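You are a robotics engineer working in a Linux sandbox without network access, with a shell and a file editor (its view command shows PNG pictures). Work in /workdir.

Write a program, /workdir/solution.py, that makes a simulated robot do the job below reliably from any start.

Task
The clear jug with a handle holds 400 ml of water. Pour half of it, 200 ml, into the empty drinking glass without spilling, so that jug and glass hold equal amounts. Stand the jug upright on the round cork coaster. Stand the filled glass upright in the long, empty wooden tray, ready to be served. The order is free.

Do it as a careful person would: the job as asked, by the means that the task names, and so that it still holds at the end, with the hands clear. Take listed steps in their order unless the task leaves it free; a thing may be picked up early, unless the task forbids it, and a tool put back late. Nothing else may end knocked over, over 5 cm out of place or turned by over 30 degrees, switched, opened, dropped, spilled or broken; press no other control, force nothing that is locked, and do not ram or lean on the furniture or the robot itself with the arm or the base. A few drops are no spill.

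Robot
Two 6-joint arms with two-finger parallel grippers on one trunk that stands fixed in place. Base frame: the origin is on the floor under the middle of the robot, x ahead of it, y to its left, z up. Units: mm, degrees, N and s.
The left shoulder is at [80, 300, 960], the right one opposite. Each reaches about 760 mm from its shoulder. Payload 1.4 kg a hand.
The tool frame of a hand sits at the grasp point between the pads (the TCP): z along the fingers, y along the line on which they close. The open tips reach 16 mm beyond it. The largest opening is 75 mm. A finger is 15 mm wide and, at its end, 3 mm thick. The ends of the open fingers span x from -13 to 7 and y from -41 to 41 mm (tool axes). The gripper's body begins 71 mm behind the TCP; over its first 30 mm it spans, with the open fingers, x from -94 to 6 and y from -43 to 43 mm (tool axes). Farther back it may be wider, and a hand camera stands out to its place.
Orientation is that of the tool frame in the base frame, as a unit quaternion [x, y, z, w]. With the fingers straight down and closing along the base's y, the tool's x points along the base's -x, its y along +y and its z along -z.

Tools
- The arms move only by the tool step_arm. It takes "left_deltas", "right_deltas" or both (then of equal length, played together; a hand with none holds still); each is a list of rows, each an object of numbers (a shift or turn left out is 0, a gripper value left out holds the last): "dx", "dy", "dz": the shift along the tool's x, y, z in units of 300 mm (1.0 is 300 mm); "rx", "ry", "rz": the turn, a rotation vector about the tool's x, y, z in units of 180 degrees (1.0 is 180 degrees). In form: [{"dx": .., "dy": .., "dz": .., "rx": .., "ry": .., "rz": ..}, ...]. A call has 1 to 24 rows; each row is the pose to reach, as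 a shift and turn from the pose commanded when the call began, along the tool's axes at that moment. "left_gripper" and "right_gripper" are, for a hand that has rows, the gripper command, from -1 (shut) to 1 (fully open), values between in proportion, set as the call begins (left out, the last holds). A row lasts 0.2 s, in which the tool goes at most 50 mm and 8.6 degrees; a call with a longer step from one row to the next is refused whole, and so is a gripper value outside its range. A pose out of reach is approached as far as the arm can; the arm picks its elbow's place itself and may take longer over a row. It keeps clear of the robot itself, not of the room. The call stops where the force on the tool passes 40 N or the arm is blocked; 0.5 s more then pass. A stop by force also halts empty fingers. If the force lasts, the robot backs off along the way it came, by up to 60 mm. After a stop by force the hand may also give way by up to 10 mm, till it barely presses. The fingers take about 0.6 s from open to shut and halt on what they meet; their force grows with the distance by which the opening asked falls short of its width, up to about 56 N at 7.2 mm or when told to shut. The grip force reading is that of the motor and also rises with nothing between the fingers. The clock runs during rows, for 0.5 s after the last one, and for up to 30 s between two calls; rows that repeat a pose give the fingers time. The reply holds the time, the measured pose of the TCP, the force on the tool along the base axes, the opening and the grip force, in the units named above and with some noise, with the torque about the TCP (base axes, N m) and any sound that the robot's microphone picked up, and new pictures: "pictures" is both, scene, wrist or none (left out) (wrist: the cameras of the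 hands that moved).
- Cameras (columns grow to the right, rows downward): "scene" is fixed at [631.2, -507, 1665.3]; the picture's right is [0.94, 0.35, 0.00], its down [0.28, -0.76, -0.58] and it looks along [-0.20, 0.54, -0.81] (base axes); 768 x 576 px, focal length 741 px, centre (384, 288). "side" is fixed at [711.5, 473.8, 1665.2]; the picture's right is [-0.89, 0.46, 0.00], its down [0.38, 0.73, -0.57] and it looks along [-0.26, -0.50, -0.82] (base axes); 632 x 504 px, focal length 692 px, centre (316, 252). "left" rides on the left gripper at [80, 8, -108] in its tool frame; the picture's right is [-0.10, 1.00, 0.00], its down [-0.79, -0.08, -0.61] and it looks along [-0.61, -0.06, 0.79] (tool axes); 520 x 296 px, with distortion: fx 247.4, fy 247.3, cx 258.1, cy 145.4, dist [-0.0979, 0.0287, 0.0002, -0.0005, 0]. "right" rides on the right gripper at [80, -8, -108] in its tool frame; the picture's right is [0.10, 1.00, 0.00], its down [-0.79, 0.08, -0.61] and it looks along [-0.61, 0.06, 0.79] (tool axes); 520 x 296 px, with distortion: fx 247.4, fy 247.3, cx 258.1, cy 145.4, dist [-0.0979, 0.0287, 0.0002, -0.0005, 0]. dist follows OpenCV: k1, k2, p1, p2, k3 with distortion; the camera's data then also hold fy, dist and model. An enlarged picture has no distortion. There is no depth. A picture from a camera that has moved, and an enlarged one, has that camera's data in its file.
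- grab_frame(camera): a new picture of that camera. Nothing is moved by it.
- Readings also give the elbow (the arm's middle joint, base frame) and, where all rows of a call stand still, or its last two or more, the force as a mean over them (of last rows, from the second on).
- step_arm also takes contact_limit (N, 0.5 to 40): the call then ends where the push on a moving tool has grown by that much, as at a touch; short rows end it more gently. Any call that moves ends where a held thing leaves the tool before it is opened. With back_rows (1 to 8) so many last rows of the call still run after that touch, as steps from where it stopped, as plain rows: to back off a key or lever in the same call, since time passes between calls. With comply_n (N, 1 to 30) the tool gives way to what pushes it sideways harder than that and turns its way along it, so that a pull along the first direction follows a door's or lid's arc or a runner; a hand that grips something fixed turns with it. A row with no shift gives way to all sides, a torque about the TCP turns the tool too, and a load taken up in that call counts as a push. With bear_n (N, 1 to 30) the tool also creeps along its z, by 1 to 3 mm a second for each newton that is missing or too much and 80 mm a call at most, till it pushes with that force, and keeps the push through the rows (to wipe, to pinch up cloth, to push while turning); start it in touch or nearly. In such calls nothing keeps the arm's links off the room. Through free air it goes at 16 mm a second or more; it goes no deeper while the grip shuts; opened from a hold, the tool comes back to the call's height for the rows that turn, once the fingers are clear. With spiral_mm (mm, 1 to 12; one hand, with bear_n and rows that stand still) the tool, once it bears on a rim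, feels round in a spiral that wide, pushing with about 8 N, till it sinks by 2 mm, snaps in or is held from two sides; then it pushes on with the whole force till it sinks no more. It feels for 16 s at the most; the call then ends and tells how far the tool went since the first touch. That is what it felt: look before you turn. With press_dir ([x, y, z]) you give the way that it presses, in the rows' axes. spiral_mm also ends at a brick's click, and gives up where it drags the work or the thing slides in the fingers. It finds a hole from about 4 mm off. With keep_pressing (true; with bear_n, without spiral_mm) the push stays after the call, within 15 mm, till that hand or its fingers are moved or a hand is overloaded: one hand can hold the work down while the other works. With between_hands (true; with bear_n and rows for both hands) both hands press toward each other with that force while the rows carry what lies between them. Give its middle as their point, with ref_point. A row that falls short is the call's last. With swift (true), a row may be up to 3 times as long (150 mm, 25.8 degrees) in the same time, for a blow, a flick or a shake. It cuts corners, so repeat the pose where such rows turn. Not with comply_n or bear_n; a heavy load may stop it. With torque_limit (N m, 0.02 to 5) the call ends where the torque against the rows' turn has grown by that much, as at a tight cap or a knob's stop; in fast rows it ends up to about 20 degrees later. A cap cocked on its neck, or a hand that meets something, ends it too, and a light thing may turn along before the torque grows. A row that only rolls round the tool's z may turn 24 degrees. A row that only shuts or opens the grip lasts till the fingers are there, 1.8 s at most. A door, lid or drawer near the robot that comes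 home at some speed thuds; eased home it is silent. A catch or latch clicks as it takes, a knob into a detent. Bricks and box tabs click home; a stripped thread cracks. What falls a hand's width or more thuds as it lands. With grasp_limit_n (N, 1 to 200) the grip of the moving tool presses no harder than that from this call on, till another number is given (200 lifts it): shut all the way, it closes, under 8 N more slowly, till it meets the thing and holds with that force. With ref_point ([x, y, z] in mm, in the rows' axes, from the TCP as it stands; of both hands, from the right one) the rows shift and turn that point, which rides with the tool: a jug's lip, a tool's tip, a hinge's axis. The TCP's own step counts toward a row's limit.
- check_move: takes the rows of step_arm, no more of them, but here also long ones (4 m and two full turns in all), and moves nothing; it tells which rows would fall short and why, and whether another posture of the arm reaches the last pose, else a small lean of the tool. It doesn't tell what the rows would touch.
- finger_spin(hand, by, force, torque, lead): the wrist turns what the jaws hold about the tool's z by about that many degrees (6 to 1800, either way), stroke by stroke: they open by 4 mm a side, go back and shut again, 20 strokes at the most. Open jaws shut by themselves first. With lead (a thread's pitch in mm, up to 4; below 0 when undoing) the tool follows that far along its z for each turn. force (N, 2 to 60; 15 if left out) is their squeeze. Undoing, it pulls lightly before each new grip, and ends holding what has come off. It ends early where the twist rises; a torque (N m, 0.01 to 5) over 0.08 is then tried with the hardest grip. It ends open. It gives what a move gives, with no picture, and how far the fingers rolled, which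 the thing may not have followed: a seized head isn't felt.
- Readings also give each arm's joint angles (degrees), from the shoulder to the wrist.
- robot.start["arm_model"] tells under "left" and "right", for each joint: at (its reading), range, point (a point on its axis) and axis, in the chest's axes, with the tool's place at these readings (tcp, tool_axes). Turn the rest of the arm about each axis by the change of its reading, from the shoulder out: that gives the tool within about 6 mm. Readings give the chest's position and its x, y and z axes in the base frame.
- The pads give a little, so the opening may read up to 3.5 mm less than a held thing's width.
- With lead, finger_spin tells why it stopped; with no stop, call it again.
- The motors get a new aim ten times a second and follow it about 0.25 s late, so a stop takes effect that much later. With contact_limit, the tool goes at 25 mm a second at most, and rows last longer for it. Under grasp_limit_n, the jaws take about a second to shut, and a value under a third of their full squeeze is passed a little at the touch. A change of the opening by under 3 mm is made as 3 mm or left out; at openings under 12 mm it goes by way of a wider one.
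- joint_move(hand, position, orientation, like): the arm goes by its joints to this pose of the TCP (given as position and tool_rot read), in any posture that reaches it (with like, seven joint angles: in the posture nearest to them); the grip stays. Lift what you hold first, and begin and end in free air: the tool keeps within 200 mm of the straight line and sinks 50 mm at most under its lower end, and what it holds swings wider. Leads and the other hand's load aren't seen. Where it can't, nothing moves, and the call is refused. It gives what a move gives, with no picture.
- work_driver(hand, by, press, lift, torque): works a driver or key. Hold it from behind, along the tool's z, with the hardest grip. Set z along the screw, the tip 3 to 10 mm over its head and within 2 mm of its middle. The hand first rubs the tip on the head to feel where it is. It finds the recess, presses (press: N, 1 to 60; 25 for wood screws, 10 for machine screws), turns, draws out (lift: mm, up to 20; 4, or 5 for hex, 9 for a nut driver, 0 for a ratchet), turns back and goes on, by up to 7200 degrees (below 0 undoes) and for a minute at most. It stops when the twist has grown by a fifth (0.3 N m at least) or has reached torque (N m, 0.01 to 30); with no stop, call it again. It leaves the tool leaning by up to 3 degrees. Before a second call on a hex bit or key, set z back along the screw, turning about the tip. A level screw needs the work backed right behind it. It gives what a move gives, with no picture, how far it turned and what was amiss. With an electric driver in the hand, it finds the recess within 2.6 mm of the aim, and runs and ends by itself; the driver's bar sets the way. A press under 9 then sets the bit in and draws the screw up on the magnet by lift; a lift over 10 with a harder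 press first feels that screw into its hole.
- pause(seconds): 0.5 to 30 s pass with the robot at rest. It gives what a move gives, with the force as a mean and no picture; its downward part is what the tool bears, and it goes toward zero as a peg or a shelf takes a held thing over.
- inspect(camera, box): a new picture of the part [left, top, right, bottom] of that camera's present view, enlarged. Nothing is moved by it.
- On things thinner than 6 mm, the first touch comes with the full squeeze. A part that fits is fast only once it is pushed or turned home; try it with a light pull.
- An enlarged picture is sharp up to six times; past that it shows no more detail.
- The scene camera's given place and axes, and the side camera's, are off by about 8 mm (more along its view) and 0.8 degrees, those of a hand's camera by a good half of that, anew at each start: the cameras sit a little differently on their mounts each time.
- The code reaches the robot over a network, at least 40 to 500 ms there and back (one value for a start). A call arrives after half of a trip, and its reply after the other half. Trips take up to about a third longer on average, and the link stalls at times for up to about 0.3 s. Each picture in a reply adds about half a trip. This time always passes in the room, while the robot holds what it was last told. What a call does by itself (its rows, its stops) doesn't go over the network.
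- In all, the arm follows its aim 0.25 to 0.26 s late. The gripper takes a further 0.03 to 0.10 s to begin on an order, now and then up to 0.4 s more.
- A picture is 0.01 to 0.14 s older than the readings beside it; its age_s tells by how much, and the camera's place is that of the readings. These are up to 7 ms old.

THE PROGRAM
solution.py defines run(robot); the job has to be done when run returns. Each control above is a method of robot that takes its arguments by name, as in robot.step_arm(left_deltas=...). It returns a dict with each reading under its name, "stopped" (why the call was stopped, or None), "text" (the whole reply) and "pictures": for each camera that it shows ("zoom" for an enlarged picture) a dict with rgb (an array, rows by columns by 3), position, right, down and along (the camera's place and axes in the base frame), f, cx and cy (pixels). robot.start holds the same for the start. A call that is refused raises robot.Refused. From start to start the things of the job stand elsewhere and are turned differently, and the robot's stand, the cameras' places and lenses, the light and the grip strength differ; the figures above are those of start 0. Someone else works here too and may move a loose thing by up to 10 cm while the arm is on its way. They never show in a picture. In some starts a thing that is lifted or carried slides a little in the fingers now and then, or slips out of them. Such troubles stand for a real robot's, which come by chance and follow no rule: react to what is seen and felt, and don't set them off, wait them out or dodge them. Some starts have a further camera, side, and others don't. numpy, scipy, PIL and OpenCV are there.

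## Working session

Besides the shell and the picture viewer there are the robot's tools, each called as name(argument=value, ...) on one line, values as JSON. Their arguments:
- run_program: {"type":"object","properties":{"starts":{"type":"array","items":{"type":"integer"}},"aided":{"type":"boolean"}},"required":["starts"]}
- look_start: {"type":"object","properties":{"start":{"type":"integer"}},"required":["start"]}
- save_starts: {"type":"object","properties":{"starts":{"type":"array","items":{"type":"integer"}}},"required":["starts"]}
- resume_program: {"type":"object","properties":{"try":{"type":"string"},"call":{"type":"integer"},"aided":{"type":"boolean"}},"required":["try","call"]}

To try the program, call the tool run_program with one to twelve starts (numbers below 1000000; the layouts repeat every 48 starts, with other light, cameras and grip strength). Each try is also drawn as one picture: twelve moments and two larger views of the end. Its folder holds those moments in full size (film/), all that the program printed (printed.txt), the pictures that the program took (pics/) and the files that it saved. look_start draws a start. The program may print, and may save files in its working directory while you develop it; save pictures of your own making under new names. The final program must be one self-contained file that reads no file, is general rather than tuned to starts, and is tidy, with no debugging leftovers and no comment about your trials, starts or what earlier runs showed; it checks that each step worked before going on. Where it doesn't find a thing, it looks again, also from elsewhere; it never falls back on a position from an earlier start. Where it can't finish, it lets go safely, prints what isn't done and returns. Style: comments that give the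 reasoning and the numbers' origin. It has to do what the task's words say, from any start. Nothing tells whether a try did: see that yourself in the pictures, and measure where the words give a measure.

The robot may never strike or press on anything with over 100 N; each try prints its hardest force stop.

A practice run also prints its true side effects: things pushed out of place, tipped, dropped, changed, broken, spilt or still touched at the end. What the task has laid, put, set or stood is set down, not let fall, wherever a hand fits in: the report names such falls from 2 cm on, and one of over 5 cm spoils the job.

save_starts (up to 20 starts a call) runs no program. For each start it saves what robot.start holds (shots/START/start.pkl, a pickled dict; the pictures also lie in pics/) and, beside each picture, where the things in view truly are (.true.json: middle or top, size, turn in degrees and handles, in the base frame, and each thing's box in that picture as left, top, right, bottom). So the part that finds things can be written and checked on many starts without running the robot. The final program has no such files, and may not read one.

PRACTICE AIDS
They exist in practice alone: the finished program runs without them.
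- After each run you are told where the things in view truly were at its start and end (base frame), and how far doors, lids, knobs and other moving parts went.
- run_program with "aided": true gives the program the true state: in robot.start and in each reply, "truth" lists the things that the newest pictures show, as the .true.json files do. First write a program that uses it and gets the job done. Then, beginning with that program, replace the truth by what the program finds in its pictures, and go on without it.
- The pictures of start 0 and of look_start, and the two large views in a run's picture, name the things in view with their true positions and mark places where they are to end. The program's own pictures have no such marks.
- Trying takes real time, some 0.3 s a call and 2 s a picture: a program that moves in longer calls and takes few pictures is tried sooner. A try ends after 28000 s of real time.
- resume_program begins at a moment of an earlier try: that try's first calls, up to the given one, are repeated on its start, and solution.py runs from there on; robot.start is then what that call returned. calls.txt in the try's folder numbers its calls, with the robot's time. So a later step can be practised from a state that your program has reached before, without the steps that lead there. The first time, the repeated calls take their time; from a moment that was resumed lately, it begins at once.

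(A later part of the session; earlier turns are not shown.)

View /workdir/runs/025_start5/film.png

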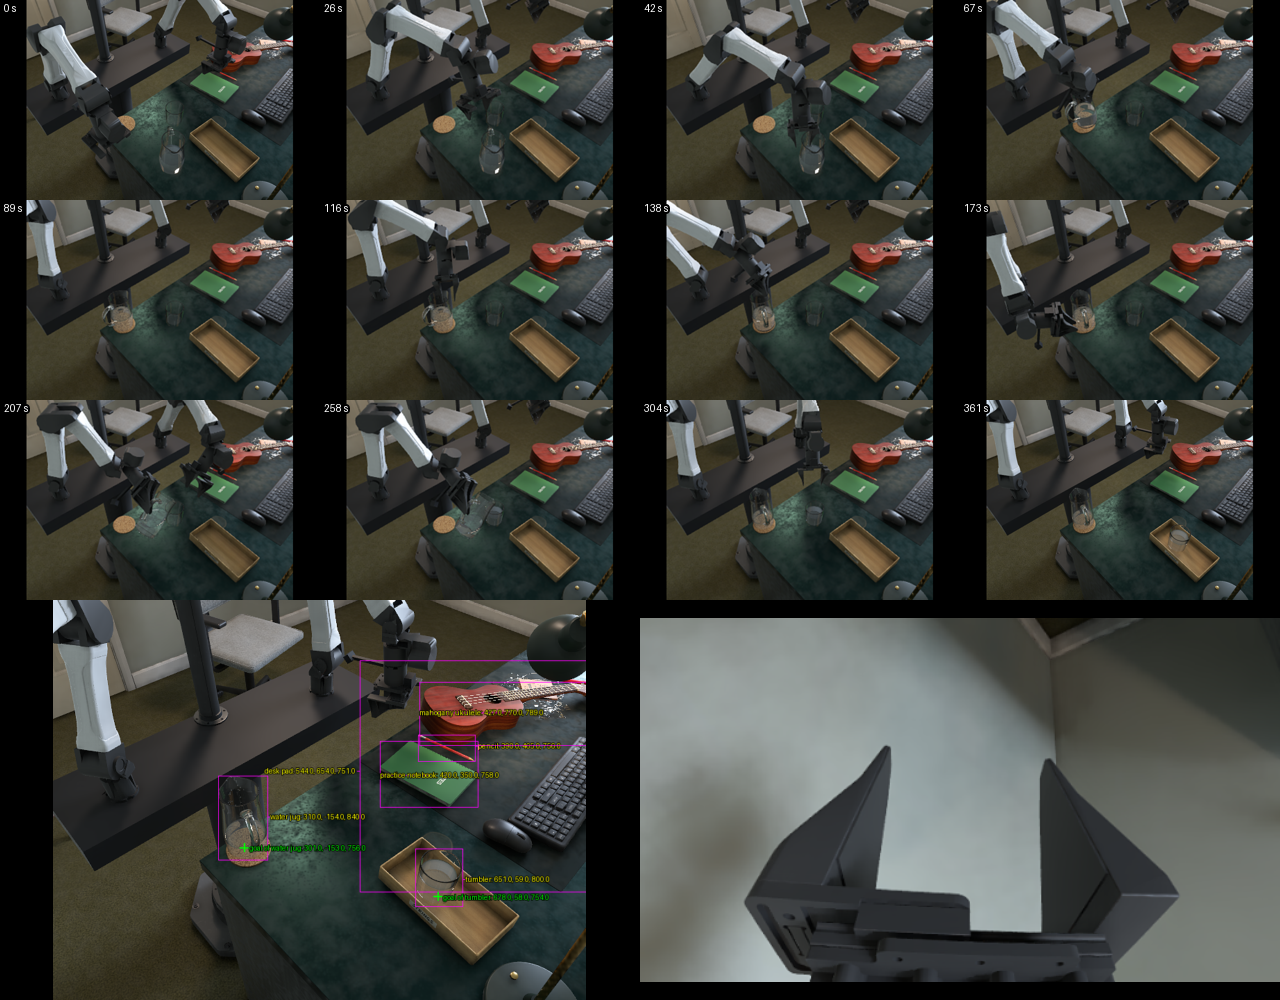

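```bash
cd /workdir; ls; wc -l src/*.py; cat dev/mk.sh; cat src/a_head.py src/b_arm.py
```

```text
__pycache__
dev
pics
runs
shots
solution.py
src
start0
view
   76 src/a_head.py
  154 src/b_arm.py
  277 src/c_plan.py
  381 src/d_sight.py
  369 src/e_job.py
 1257 total
#!/bin/sh
cd /workdir; cat src/a_head.py src/b_arm.py src/c_plan.py src/d_sight.py src/e_job.py "$@" > solution.py; python -m py_compile solution.py && wc -l solution.py
import cv2
import numpy as np
from scipy.spatial.transform import Rotation

DESK = 750.0  # height of the desk top


class Trouble(Exception):
    """A step cannot be finished."""


# ---------------------------------------------------------------- poses
# Poses are 4 x 4 matrices, in mm and degrees. All helpers take whole arrays of them.

def shift(x, y, z):
    pose = np.zeros(np.broadcast(x, y, z).shape + (4, 4)) + np.eye(4)
    pose[..., 0, 3], pose[..., 1, 3], pose[..., 2, 3] = x, y, z
    return pose


def turn(axis, degrees):
    angle = np.radians(degrees)
    i, j = {"x": (1, 2), "y": (2, 0), "z": (0, 1)}[axis]
    pose = np.zeros(np.shape(angle) + (4, 4)) + np.eye(4)
    pose[..., i, i] = pose[..., j, j] = np.cos(angle)
    pose[..., j, i], pose[..., i, j] = np.sin(angle), -np.sin(angle)
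    return pose


def pointing(heading, pitch):
    """Fingers along this compass heading, pitched down, closing level."""
    return turn("z", heading) @ turn("y", 90 + np.asarray(pitch))


def standing(x, y, yaw=0.0, z=DESK):
    return shift(x, y, z) @ turn("z", yaw)


def moved(pose, points):
    """Points (n, 3) carried by poses (..., 4, 4), as (..., n, 3)."""
    return np.asarray(points, float) @ np.swapaxes(pose[..., :3, :3], -1, -2) + pose[..., None, :3, 3]


def between(first, last, count=25):
    """Poses along the straight line and the shortest turn from one pose to another."""
    share = np.linspace(0, 1, count)[:, None]
    swing = Rotation.from_matrix(last[:3, :3] @ first[:3, :3].T).as_rotvec()
    poses = shift(*((1 - share) * first[:3, 3] + share * last[:3, 3]).T)
    poses[:, :3, :3] = Rotation.from_rotvec(share * swing).as_matrix() @ first[:3, :3]
    return poses


def wrapped(degrees):
    return (np.asarray(degrees) + 180) % 360 - 180


def bearing(vector):
    return np.degrees(np.arctan2(vector[..., 1], vector[..., 0]))


def distance(first, last):
    """How far apart two poses are, seen from above."""
    return np.linalg.norm((first - last)[..., :2, 3], axis=-1)


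def choices(*ranges):
    """Every combination of the ranges, as one flat array for each."""
    return [grid.ravel() for grid in np.meshgrid(*ranges, indexing="ij")]


def least(*values):
    return np.min(np.broadcast_arrays(*values), axis=0)


inverse = np.linalg.inv


# ---------------------------------------------------------------- the arms

SHUT = 2.0  # empty fingers read less than this; the thinnest wall, 2.5 mm and curved, reads over 4


class Arm:
    """One arm: its kinematics in closed form, and moves that allow for its soft joints.

    Joints here: base yaw, upper arm over level, elbow, wrist pitch, wrist yaw and roll.
    Lengths and ranges are those of robot.start["arm_model"], put into these terms.
    """
    UPPER, FORE = 264.0, 252.2
    LOW = np.array([-140, -28, -11.7, -74.2, -88, -118])
    HIGH = np.array([140, 178, 161, 101.7, 88, 118])
    STIFFNESS = np.array([80, 80, 80, 10, 10, 10])  # N m/rad, from the sag under a known load
    # x, y, z and radius in the tool frame: fingers, body, motor, camera and its rod, wrist
    HAND = np.array([*([x, side * y, z, r] for side in (-1, 1) for x, y, z, r in
                       ((-3, 30, 4, 14), (-20, 28, -30, 27), (-20, 25, -85, 32), (-65, 22, -85, 34))),
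                     [-95, 0, -135, 38], [87, 0, -117, 27], [35, 0, -135, 20], [-44, 0, -160, 48]])
    RADII = np.r_[HAND[:, 3], 52, 42, 42, 48]

    def __init__(self, robot, side):
        self.robot, self.side = robot, side
        self.sign = 1 if side == "left" else -1
        self.base = np.array([60, 300 * self.sign, 960])
        self.reading = robot.start
        self.mass, self.load_at = 0.0, np.zeros(3)  # kg, and where that weighs in the tool frame
        self.aim = self.order = self.joints(self.pose)  # wanted, and told to the motors
        self.bias = np.zeros(6)  # learnt: what friction keeps the joints short by

    @property
    def pose(self):
        pose = shift(*self.reading[self.side + "_position"])
        pose[:3, :3] = Rotation.from_quat(self.reading[self.side + "_tool_rot"]).as_matrix()
        return pose

    @property
    def target(self):
        return self.frames(self.aim)[-1]

    @property
    def opening(self):
        return self.reading[self.side + "_opening"]

    def frames(self, joints):
        """The frames of the six joints, then that of the tool."""
        q = np.moveaxis(joints, -1, 0)
        links = (shift(*self.base) @ turn("z", q[0]), shift(20, 0, 0) @ turn("y", -q[1]),
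                 shift(self.UPPER, 0, 0) @ turn("y", q[2]), shift(self.FORE, 0, 0) @ turn("y", q[3]),
                 shift(74, 0, 0) @ turn("z", q[4]), turn("y", 90) @ turn("z", q[5]), shift(44.3, 0, 166.5))
        frames = [links[0]]
        for link in links[1:]:
            frames.append(frames[-1] @ link)
        return frames

    def joints(self, pose):
        """Joint angles for tool poses. Out of reach, the elbow comes out bent backwards."""
        wrist = moved(pose, [[-44.3, 0, -166.5]])[..., 0, :] - self.base
        yaw = bearing(wrist)
        local = turn("z", -yaw) @ pose
        pitch = np.arctan2(-local[..., 2, 2], local[..., 0, 2])
        sideways = np.degrees(np.arcsin(np.clip(local[..., 1, 2], -1, 1)))
        rest = turn("y", -90) @ turn("z", -sideways) @ turn("y", -np.degrees(pitch)) @ local
        out = np.hypot(wrist[..., 0], wrist[..., 1]) - 20 - 74 * np.cos(pitch)
        up = wrist[..., 2] + 74 * np.sin(pitch)
        cosine = (out ** 2 + up ** 2 - self.UPPER ** 2 - self.FORE ** 2) / (2 * self.UPPER * self.FORE)
        elbow = np.arccos(np.clip(cosine, -1, 1)) - np.maximum(cosine - 1, 0) * 3
        upper = np.arctan2(up, out) + np.arctan2(self.FORE * np.sin(elbow), self.UPPER + self.FORE * np.cos(elbow))
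        return np.stack([yaw, *np.degrees([upper, elbow, pitch - elbow + upper]), sideways, bearing(rest[..., 0])], -1)

    def sag(self, joints, mass, load_at):
        """What to add to the joints so that a load bends them back to where they should be."""
        frames = self.frames(joints)
        load = (frames[-1][..., :3, :3] @ load_at[..., None])[..., 0] + frames[-1][..., :3, 3]
        levers = [sign * np.cross(frame[..., :3, axis], load - frame[..., :3, 3])[..., 2]
                  for frame, axis, sign in zip(frames, (2, 1, 1, 1, 2, 2), (1, -1, 1, 1, 1, 1))]
        return np.degrees(9.81e-3 * np.asarray(mass)[..., None] * np.stack(levers, -1) / self.STIFFNESS)

    def balls(self, joints):
        """Centres of the balls that stand for the hand and forearm; their radii are RADII."""
        frames = self.frames(joints)
        forearm = moved(frames[2], [[x, 0, 0] for x in (0, 85, 170, self.FORE)])
        return np.concatenate([moved(frames[-1], self.HAND[:, :3]), forearm], -2)

    def margin(self, joints):
        """Degrees left to the nearest joint end. A straight elbow counts as an end."""
        return np.minimum(np.minimum(joints - self.LOW, self.HIGH - joints).min(-1), (joints[..., 2] - 5) / 1.5)

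    def follow(self, path, pace=30.0, mass=None, learn=True, halts=True):
        """Goes along joint angles, by at most pace mm a row, while the load changes to mass."""
        mass = self.mass if mass is None else mass
        masses = np.linspace(self.mass, mass, len(path)) if np.isscalar(mass) else mass
        orders = np.clip(path + self.sag(path, masses, self.load_at) + self.bias, self.LOW + 1, self.HIGH - 1)
        orders[:, 2] = np.maximum(orders[:, 2], 5)
        orders = np.vstack([self.order, orders])
        poses = self.frames(orders)[-1]
        steps = inverse(poses[:-1]) @ poses[1:]
        # A row may go 50 mm or 8.6 degrees, so a degree counts as 6 mm.
        way = np.maximum(np.linalg.norm(steps[:, :3, 3], axis=1),
                         6 * np.degrees(Rotation.from_matrix(steps[:, :3, :3]).magnitude()))
        way = np.r_[0, np.cumsum(way + 1e-6)]
        count = int(way[-1] / pace) + 3
        if not halts:
            count = min(count, max(24, int(way[-1] / 45) + 3))
        speed = np.minimum(1, np.minimum(np.arange(count) + 1, count - np.arange(count)) / 3)  # eases in and out
        marks = np.cumsum(speed) / speed.sum() * way[-1]
        orders = np.stack([np.interp(marks, way, column) for column in orders.T], -1)
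        for part in np.array_split(orders, -(-count // 24)):
            steps = inverse(self.frames(self.order)[-1]) @ self.frames(part)[-1]
            rows = np.c_[steps[:, :3, 3] / 300, Rotation.from_matrix(steps[:, :3, :3]).as_rotvec() / np.pi]
            self.step([dict(zip(("dx", "dy", "dz", "rx", "ry", "rz"), row)) for row in rows.tolist()])
            self.order = part[-1]
        self.aim, self.mass = path[-1], masses[-1]
        if learn:
            self.bias = np.clip(self.bias + self.aim - self.joints(self.pose), -6, 6)

    def step(self, rows, **options):
        self.reading = self.robot.step_arm(**{self.side + "_deltas": rows}, **options)
        if self.reading["stopped"]:
            reason = self.reading["stopped"]
            self.regain()
            raise Trouble(f"the {self.side} arm stopped: {reason}")

    def regain(self):
        """A stop drops the motors' order for one that isn't told. This gives them a known one again."""
        self.wait(0.5)
        self.mass *= self.opening > SHUT
        self.aim, self.bias = self.joints(self.pose), np.zeros(6)
        self.order = self.aim + self.sag(self.aim, self.mass, self.load_at)
        if self.mass:
            pose = self.frames(self.order)[-1]
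            self.reading = self.robot.joint_move(
                hand=self.side, position=pose[:3, 3].tolist(), like=self.reading[self.side + "_joint angles"],
                orientation=Rotation.from_matrix(pose[:3, :3]).as_quat().tolist())

    def straight(self, pose, **options):
        self.follow(self.joints(between(self.target, pose)), **options)

    def settle(self):
        """Takes out what the last move fell short by."""
        self.follow(self.aim[None])

    def wait(self, seconds):
        self.reading = self.robot.pause(seconds=seconds)

    def relax(self):
        """Orders the arm to where it stands, so that it doesn't spring when the fingers let go."""
        self.bias = np.zeros(6)
        self.follow(self.joints(self.pose)[None], mass=0.0, learn=False)

    def grip(self, opening):
        self.step([{}], **{self.side + "_gripper": opening / 37.5 - 1})
```

```bash
cd /workdir; cat src/c_plan.py
```

```text
# ---------------------------------------------------------------- planning

# What the hands keep clear of, as upright blocks with round corners in each thing's own frame:
# middle along x, half length, half width, corner radius, height. The jug's handle is on its +x side.
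BLOCKS = {"jug": [(0, 0, 0, 47, 168), (50, 27, 0, 10, 158), (-40, 0, 0, 14, 168)],
          "glass": [(0, 0, 0, 40, 92)], "coaster": [(0, 0, 0, 50, 6)], "tray": [(0, 125, 65, 0, 40)]}
# The furniture, as least and greatest corners, wide enough for wherever the robot stands at the desk.
FURNITURE = np.array([[[-900, -900, 0], [1200, 900, DESK]],
                      [[-120, -480, 0], [120, 480, 880]],  # the robot's trunk
                      [[620, 165, 0], [1200, 900, 775]],  # keyboard and mouse
                      [[535, 100, 1085], [1200, 460, 1500]]])  # the lamp that hangs over the desk


def ring(radius, z, count=12):
    angle = np.arange(count) * 2 * np.pi / count
    return np.c_[radius * np.cos(angle), radius * np.sin(angle), np.full(count, z)]


LIP = np.array([-50.0, 0, 167])  # the tip of the jug's spout
HULLS = {"jug": np.vstack([ring(44, 0), ring(46, 45), ring(42, 95), ring(38, 166), LIP, [85, 0, 110], [70, 0, 70]]),
         "glass": np.vstack([ring(37, 0), ring(40, 92)])}
WEIGHS_AT = {"jug": np.array([3, 0, 55, 1]), "glass": np.array([0, 0, 36, 1])}

# The square-on grip on the handle: one finger through the loop, the bar between the pads.
# Pouring is then a roll of the wrist. A steeper hand jams under the handle's arch, and a
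# flatter one brings the hand's camera down on the desk.
HANDLE_GRIP = shift(80.5, 0, 100) @ pointing(90, 15) @ shift(0, 0, 6)

# The robot takes an arm for blocked when it comes to rest some 65 mm from its order, and then
# lets it sink by that much. So a loaded arm only rests in postures that sag clearly less.
MOST_SAG = 65.0
READY = 40.0  # a tilt at which the jug is still far from running over
GOOD = 12.0  # room, in mm or degrees, that covers the arms' own errors
LIFTS = {"jug": 26, "glass": 62}  # carried no higher than clears the coaster, or the tray's wall


def comfort(room):
    """The score of so much room: steep until it is enough, gentle from there on."""
    return 3 * np.minimum(room, GOOD) + 0.3 * np.minimum(room, 2 * GOOD)


def rim_grip(name, heading, pitch, side):
    """A pinch of the wall at the rim, in the vessel's frame: both are wider than the jaws open.

    The glass is pinched shallowly, so that the finger inside stays above the water.
    """
    radius, height = {"jug": (37, 154), "glass": (38, 87)}[name]
    return turn("z", heading) @ shift(0, side * radius, height) @ pointing(0, pitch)


def pouring(glass, heading, tilt, floor):
    """The jug on its way to pour toward a heading: it tips as it nears the glass.

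    From 50 degrees on, well before water comes, the lip stays 14 mm short of the glass's middle,
    which leaves room for the arc of the stream, and 20 mm over its rim, unless the jug's foot
    would then be lower than floor.
    """
    short = 14 + 1.4 * np.maximum(50 - tilt, 0)
    lean = np.radians(tilt)
    height = np.maximum(glass[2, 3] + 112, floor + 167 * np.cos(lean) - 9 * np.sin(lean))
    return (standing(glass[0, 3], glass[1, 3], heading + 180, 0) @ shift(short, 0, height)
            @ turn("y", -tilt) @ shift(*-LIP))


def looking(arm, point, heading, pitch, back, up):
    """Hand poses that put the hand's camera so far back from a point and over it."""
    return (standing(point[0], point[1], heading, point[2]) @ shift(-back, 0, up) @ pointing(0, pitch)
            @ shift(-80, -8 * arm.sign, 108))


def heading_of(vessel):
    """The yaw of a vessel that may be tipped toward its spout."""
    return bearing(vessel[..., :3, 1]) - 90


def carrying(start, ends, swing, bulge, lift, count):
    """A vessel's poses from start to over ends, on a bowed line, turning by swing and coming upright.

    Its foot keeps at least lift over the desk.
    """
    share = np.linspace(0, 1, count)
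    way = ends[..., :3, 3] - start[:3, 3]
    swing, bulge, lift = (np.asarray(value)[..., None] for value in (swing, bulge, lift))
    aside = bulge * np.sin(np.pi * share) / np.hypot(way[..., :1], way[..., 1:2]).clip(50)
    tilt = np.degrees(np.arcsin(start[2, 0])) * (1 - share)
    height = DESK + lift + (start[2, 3] - DESK - lift).clip(0) * (1 - share)
    return standing(start[0, 3] + share * way[..., :1] - aside * way[..., 1:2],
                    start[1, 3] + share * way[..., 1:2] + aside * way[..., :1],
                    heading_of(start) + swing * share, height) @ turn("y", -tilt)


class Hold:
    """A way to hold a vessel. grip is the hand's pose, as it is read, in the vessel's frame."""

    def __init__(self, arm, name, mass, grip, home, by_handle=False):
        self.arm, self.name, self.mass, self.grip, self.home, self.by_handle = arm, name, mass, grip, home, by_handle

    @property
    def pose(self):
        return self.arm.pose @ inverse(self.grip)

    def outside(self, hand):
        """Where the fingers are clear of the vessel: back out of the handle, or up off the rim."""
        return hand @ shift(0, 0, -60) if self.by_handle else shift(0, 0, 48) @ hand


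class Planner:
    """Rates candidate moves by the least room they leave, and picks among them."""

    def __init__(self, arms, places):
        self.arms, self.places = arms, places

    def gap(self, points, radii, skip):
        """Least distance from balls to the things on the desk."""
        gap = np.full(points.shape[:-2], np.inf)
        for name, place in self.places.items():
            if name not in skip:
                local = moved(inverse(place), points)
                for middle, length, width, corner, height in BLOCKS[name]:
                    out = np.hypot((abs(local[..., 0] - middle) - length).clip(0),
                                   (abs(local[..., 1]) - width).clip(0)) - corner
                    up = local[..., 2] - height
                    distance = np.where((out > 0) & (up > 0), np.hypot(out, up), np.maximum(out, up))
                    gap = np.minimum(gap, (distance - radii).min(-1))
        return gap

    def room(self, arm, joints, skip=(), others=None):
        """Room of a hand at these joints: to the joints' ends, the furniture, the things, the other arm.

        The robot cuts moves short that bring its arms near each other, so they stay 25 mm apart.
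        """
        balls = arm.balls(joints)
        if others is None:
            others = next(other.balls(other.aim) for other in self.arms if other is not arm)
        others = others.reshape(-1, 3)
        squares = (balls ** 2).sum(-1)[..., None] + (others ** 2).sum(-1) - 2 * balls @ others.T
        apart = np.sqrt(squares.clip(0)) - Arm.RADII[:, None] - np.resize(Arm.RADII, len(others))
        boxes = [(np.linalg.norm(balls - balls.clip(*box), axis=-1) - Arm.RADII).min(-1) for box in FURNITURE]
        return least(arm.margin(joints), *boxes, self.gap(balls, Arm.RADII, skip), apart.min((-1, -2)) - 25)

    def loaded(self, hold, poses, most_sag=MOST_SAG, skip=()):
        """The same for a hand that holds a vessel at these poses, with its sag and its own room."""
        arm, hand = hold.arm, poses @ hold.grip
        joints = arm.joints(hand)
        orders = joints + arm.sag(joints, hold.mass, (inverse(hold.grip) @ WEIGHS_AT[hold.name])[..., :3])
        sag = np.linalg.norm(arm.frames(orders)[-1][..., :3, 3] - hand[..., :3, 3], axis=-1)
        return least(self.room(arm, joints, (hold.name,)), arm.margin(orders), most_sag - sag,
                     self.gap(moved(poses, HULLS[hold.name]), 0, (hold.name, "coaster", *skip)))

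    def standing_room(self, hold, poses):
        """Room for taking a vessel that stands at these poses, or for leaving it there."""
        outside = self.room(hold.arm, hold.arm.joints(hold.outside(poses @ hold.grip)), (hold.name,))
        return least(outside + 4, self.loaded(hold, poses, skip=["tray"] * (hold.name == "glass")))

    def landing(self, hold, start, spots, costs, liking=None):
        """Where to stand a held vessel, and the way to over there. Gives a score, the room, the end, the way.

        liking(ends) adds to the score of end poses.
        """
        spot, swing = choices(np.arange(len(spots)), np.arange(-210, 211, 10) if hold.name == "jug" else np.arange(-100, 101, 10))
        ends = standing(spots[spot, 0], spots[spot, 1], heading_of(start) + swing, spots[spot, 2])
        lifts = (LIFTS[hold.name] + 16 * hold.by_handle) + np.array([0, 26, 60])
        hovers = shift(0, 0, DESK + lifts[0] - spots[spot, 2]) @ ends
        room = np.minimum(self.standing_room(hold, ends), self.loaded(hold, hovers))
        score = comfort(room) - costs[spot] - 0.01 * abs(swing) + (liking(ends) if liking else 0)
        end, bulge, lift = choices(np.argsort(-score)[:24], (0, -70, 70), lifts)
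        # The way is gone without a halt, so its sag counts only at its end.
        ways = carrying(start, ends[end], swing[end], bulge, lift, 9)[:, 1:]
        way = self.loaded(hold, ways, MOST_SAG + np.r_[np.full(7, 25), 0]).min(-1)
        score = score[end] + comfort(np.minimum(room[end], way)) - comfort(room[end]) - 0.03 * abs(bulge) - 0.1 * (lift - lifts[0])
        best = score.argmax()
        return (score[best], min(room[end[best]], way[best]), ends[end[best]],
                carrying(start, ends[end[best]], swing[end[best]], bulge[best], lift[best], 40))

    def goals(self, hold):
        """The spots where a vessel is to stand, and what each costs."""
        if hold.name == "jug":
            return moved(self.places["coaster"], [[0, 0, 6]]), np.zeros(1)
        # The tray's floor is 242 x 122 mm. Its middle is best, but often beyond the reach.
        along, across = choices(np.arange(-72, 73, 12), (-12, 0, 12))
        costs = 0.08 * abs(along) + 0.3 * (abs(along) - 55).clip(0) + 0.8 * abs(across)
        return moved(self.places["tray"], np.c_[along, across, 0 * along + 4]), costs

    def handle_liking(self, handle):
        """A score for poses of the jug: high where it can be taken by the handle, and rising toward there."""
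        yaws = np.arange(0, 360, 5)
        room = self.standing_room(handle, standing(*self.places["coaster"][:2, 3], yaws, DESK + 6))

        def liking(ends):
            then = np.interp(heading_of(ends), yaws, room, period=360)
            left_to_turn = abs(wrapped(heading_of(ends) - yaws[room.argmax()]))
            return 8 * (then > GOOD) + 0.5 * then.clip(0, 1.5 * GOOD) - 0.05 * left_to_turn
        return liking

    def pinch(self, name, mass, arms, liking=None):
        """The best pinch at the rim for bringing a vessel to its goal."""
        place, plans = self.places[name], []
        # On the jug the pinch, 90 degrees round from the hand's heading, keeps 45 from spout and handle.
        headings = np.r_[-45:46:15, 135:226:15] if name == "jug" else np.arange(-120, 121, 10) - heading_of(place)
        pitches = (35, 40, 45, 52, 60, 70, 80) if name == "jug" else (20, 23, 26, 30, 35, 42, 50)
        for arm in arms:
            for pitch, side in zip(*choices(pitches, (-1, 1))):
                grips = rim_grip(name, headings, pitch, side)
                start = standing(*place[:2, 3], heading_of(place), DESK + LIFTS[name])
                holds = Hold(arm, name, mass, grips, place)
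                pick = np.minimum(self.standing_room(holds, place), self.loaded(holds, start) + 4)
                askew = abs(wrapped(heading_of(place) + headings - bearing(place[:3, 3] - arm.base)))
                for k in np.argsort(0.02 * askew - np.minimum(pick, 2 * GOOD))[:5 if name == "jug" else 1]:
                    if pick[k] > 0:
                        hold = Hold(arm, name, mass, grips[k], place)
                        score, room, end, _ = self.landing(hold, start, *self.goals(hold), liking)
                        score += comfort(min(pick[k], room)) - comfort(room) + 0.25 * min(pitch, 42) + 1.5 * min(pitch, pitches[2])
                        plans.append((score, min(pick[k], room), hold))
        _, room, hold = max(plans, key=lambda plan: plan[0], default=(0, 0, None))
        if room < 2:
            raise Trouble(f"there is no way to carry the {name} by its rim")
        return hold

    def pour(self, hold):
        """The heading to pour toward, and the height that the jug's foot keeps on the way."""
        glass, start = self.places["glass"], hold.arm.target @ inverse(hold.grip)
        heading, floor = choices(np.arange(0, 360, 3), (DESK + 42, DESK + 68))
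        poses = pouring(glass, heading[:, None], np.array([READY, 50, 62, 72, 84]), floor[:, None])
        room = self.loaded(hold, poses).min(-1)
        usable = np.argsort(-room)[:30]
        ways = np.array([between(shift(0, 0, floor[k] - start[2, 3]) @ start, poses[k, 0], 9) for k in usable])
        # The way there is made without a halt, so its sag doesn't count.
        room = np.minimum(room[usable], self.loaded(hold, ways, np.inf).min(-1) + 4)
        best = (np.minimum(room, 1.5 * GOOD) + 0.05 * room - 0.1 * floor[usable]).argmax()
        if room[best] < 0:
            raise Trouble("there is no room to pour")
        return heading[usable[best]], floor[usable[best]]

    def watch(self, arm, hold, heading, floor):
        """A pose from which this hand's camera sees the glass and, aslant, the jug's mouth."""
        glass = self.places["glass"]
        jugs = pouring(glass, heading, np.array([READY, 60, 84]), floor)
        aslant, pitch, back, up = choices(np.arange(-100, 101, 10), (40, 45, 50, 55), (200, 225, 250, 280), (60, 80, 100))
        poses = looking(arm, glass[:3, 3] + [0, 0, 92], heading + 180 + aslant, pitch, back, up)
        joints = arm.joints(poses)
        to_jug = np.linalg.norm(arm.balls(joints)[:, :, None] - moved(jugs, HULLS["jug"]).reshape(-1, 3), axis=-1).min(-1)
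        room = np.minimum(self.room(arm, joints, ("jug",), hold.arm.balls(hold.arm.joints(jugs @ hold.grip))),
                          (to_jug - Arm.RADII).min(-1) - 15)
        score = (np.minimum(room, 1.5 * GOOD) - 0.15 * abs(abs(aslant) - 45) - 0.3 * abs(pitch - 50)
                 - 0.04 * abs(back - 215) - 0.05 * abs(up - 80))
        return poses[score.argmax()]

    def viewpoint(self, arm, name, heading):
        """A pose, near this heading, from which the hand's camera looks down at all of a vessel."""
        height = HULLS[name][:, 2].max()
        aside, tipped, back, up = choices(np.arange(-90, 91, 15), np.arange(-20, 11, 5), (-30, 0, 30), (0, 30, 60))
        poses = looking(arm, self.places[name][:3, 3], heading + aside, 62 + tipped,
                        190 + 0.3 * height + back, 150 + 0.6 * height + up)
        room = self.room(arm, arm.joints(poses))
        # Until a hand has looked, the scene camera's places may be 25 mm off, hence the wider room.
        score = np.minimum(room, 2.5 * GOOD) - 0.1 * abs(aside) - 0.3 * abs(tipped) - 0.05 * abs(back) - 0.05 * up
        return poses[score.argmax()]

    def route(self, arm, pose):
        """Joint angles to a pose through free air, arching over or drawing back from what is in the way."""
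        share = np.linspace(0, 1, 41)[:, None]
        upper, elbow, hurry = choices((0, 6, 12, 20, 30, 42), (0, 15, 30, 45), (0, -1, 1))
        arch = np.minimum(1, 5 * np.minimum(share, 1 - share))
        routes = arm.aim + share * (arm.joints(pose) - arm.aim) + np.zeros((len(upper), 1, 1))
        routes[..., 1:3] += arch * np.c_[upper, elbow][:, None]
        # The arm may swing round before it stretches, or after.
        routes[..., :1] += hurry[:, None, None] * share * (1 - share) * (routes[0, -1, 0] - routes[0, 0, 0])
        room = self.room(arm, routes)
        # Near its ends a route has no more room than they have; in between it should have plenty.
        wanted = least(3 * GOOD, room[0, 0] + 150 * share[:, 0], room[0, -1] + 150 * (1 - share[:, 0]))
        wanted = np.minimum(wanted, np.maximum(arm.margin(routes), 0.8 * min(GOOD, room[0, 0], room[0, -1])))
        lack = (wanted - room).clip(0).max(-1)
        best = (lack + 0.05 * upper + 0.05 * elbow + abs(hurry)).argmin()
        if room[best].min() < min(0, room[0, 0]) - 5:
            raise Trouble(f"the {arm.side} hand finds no free way")
        return routes[best]
```

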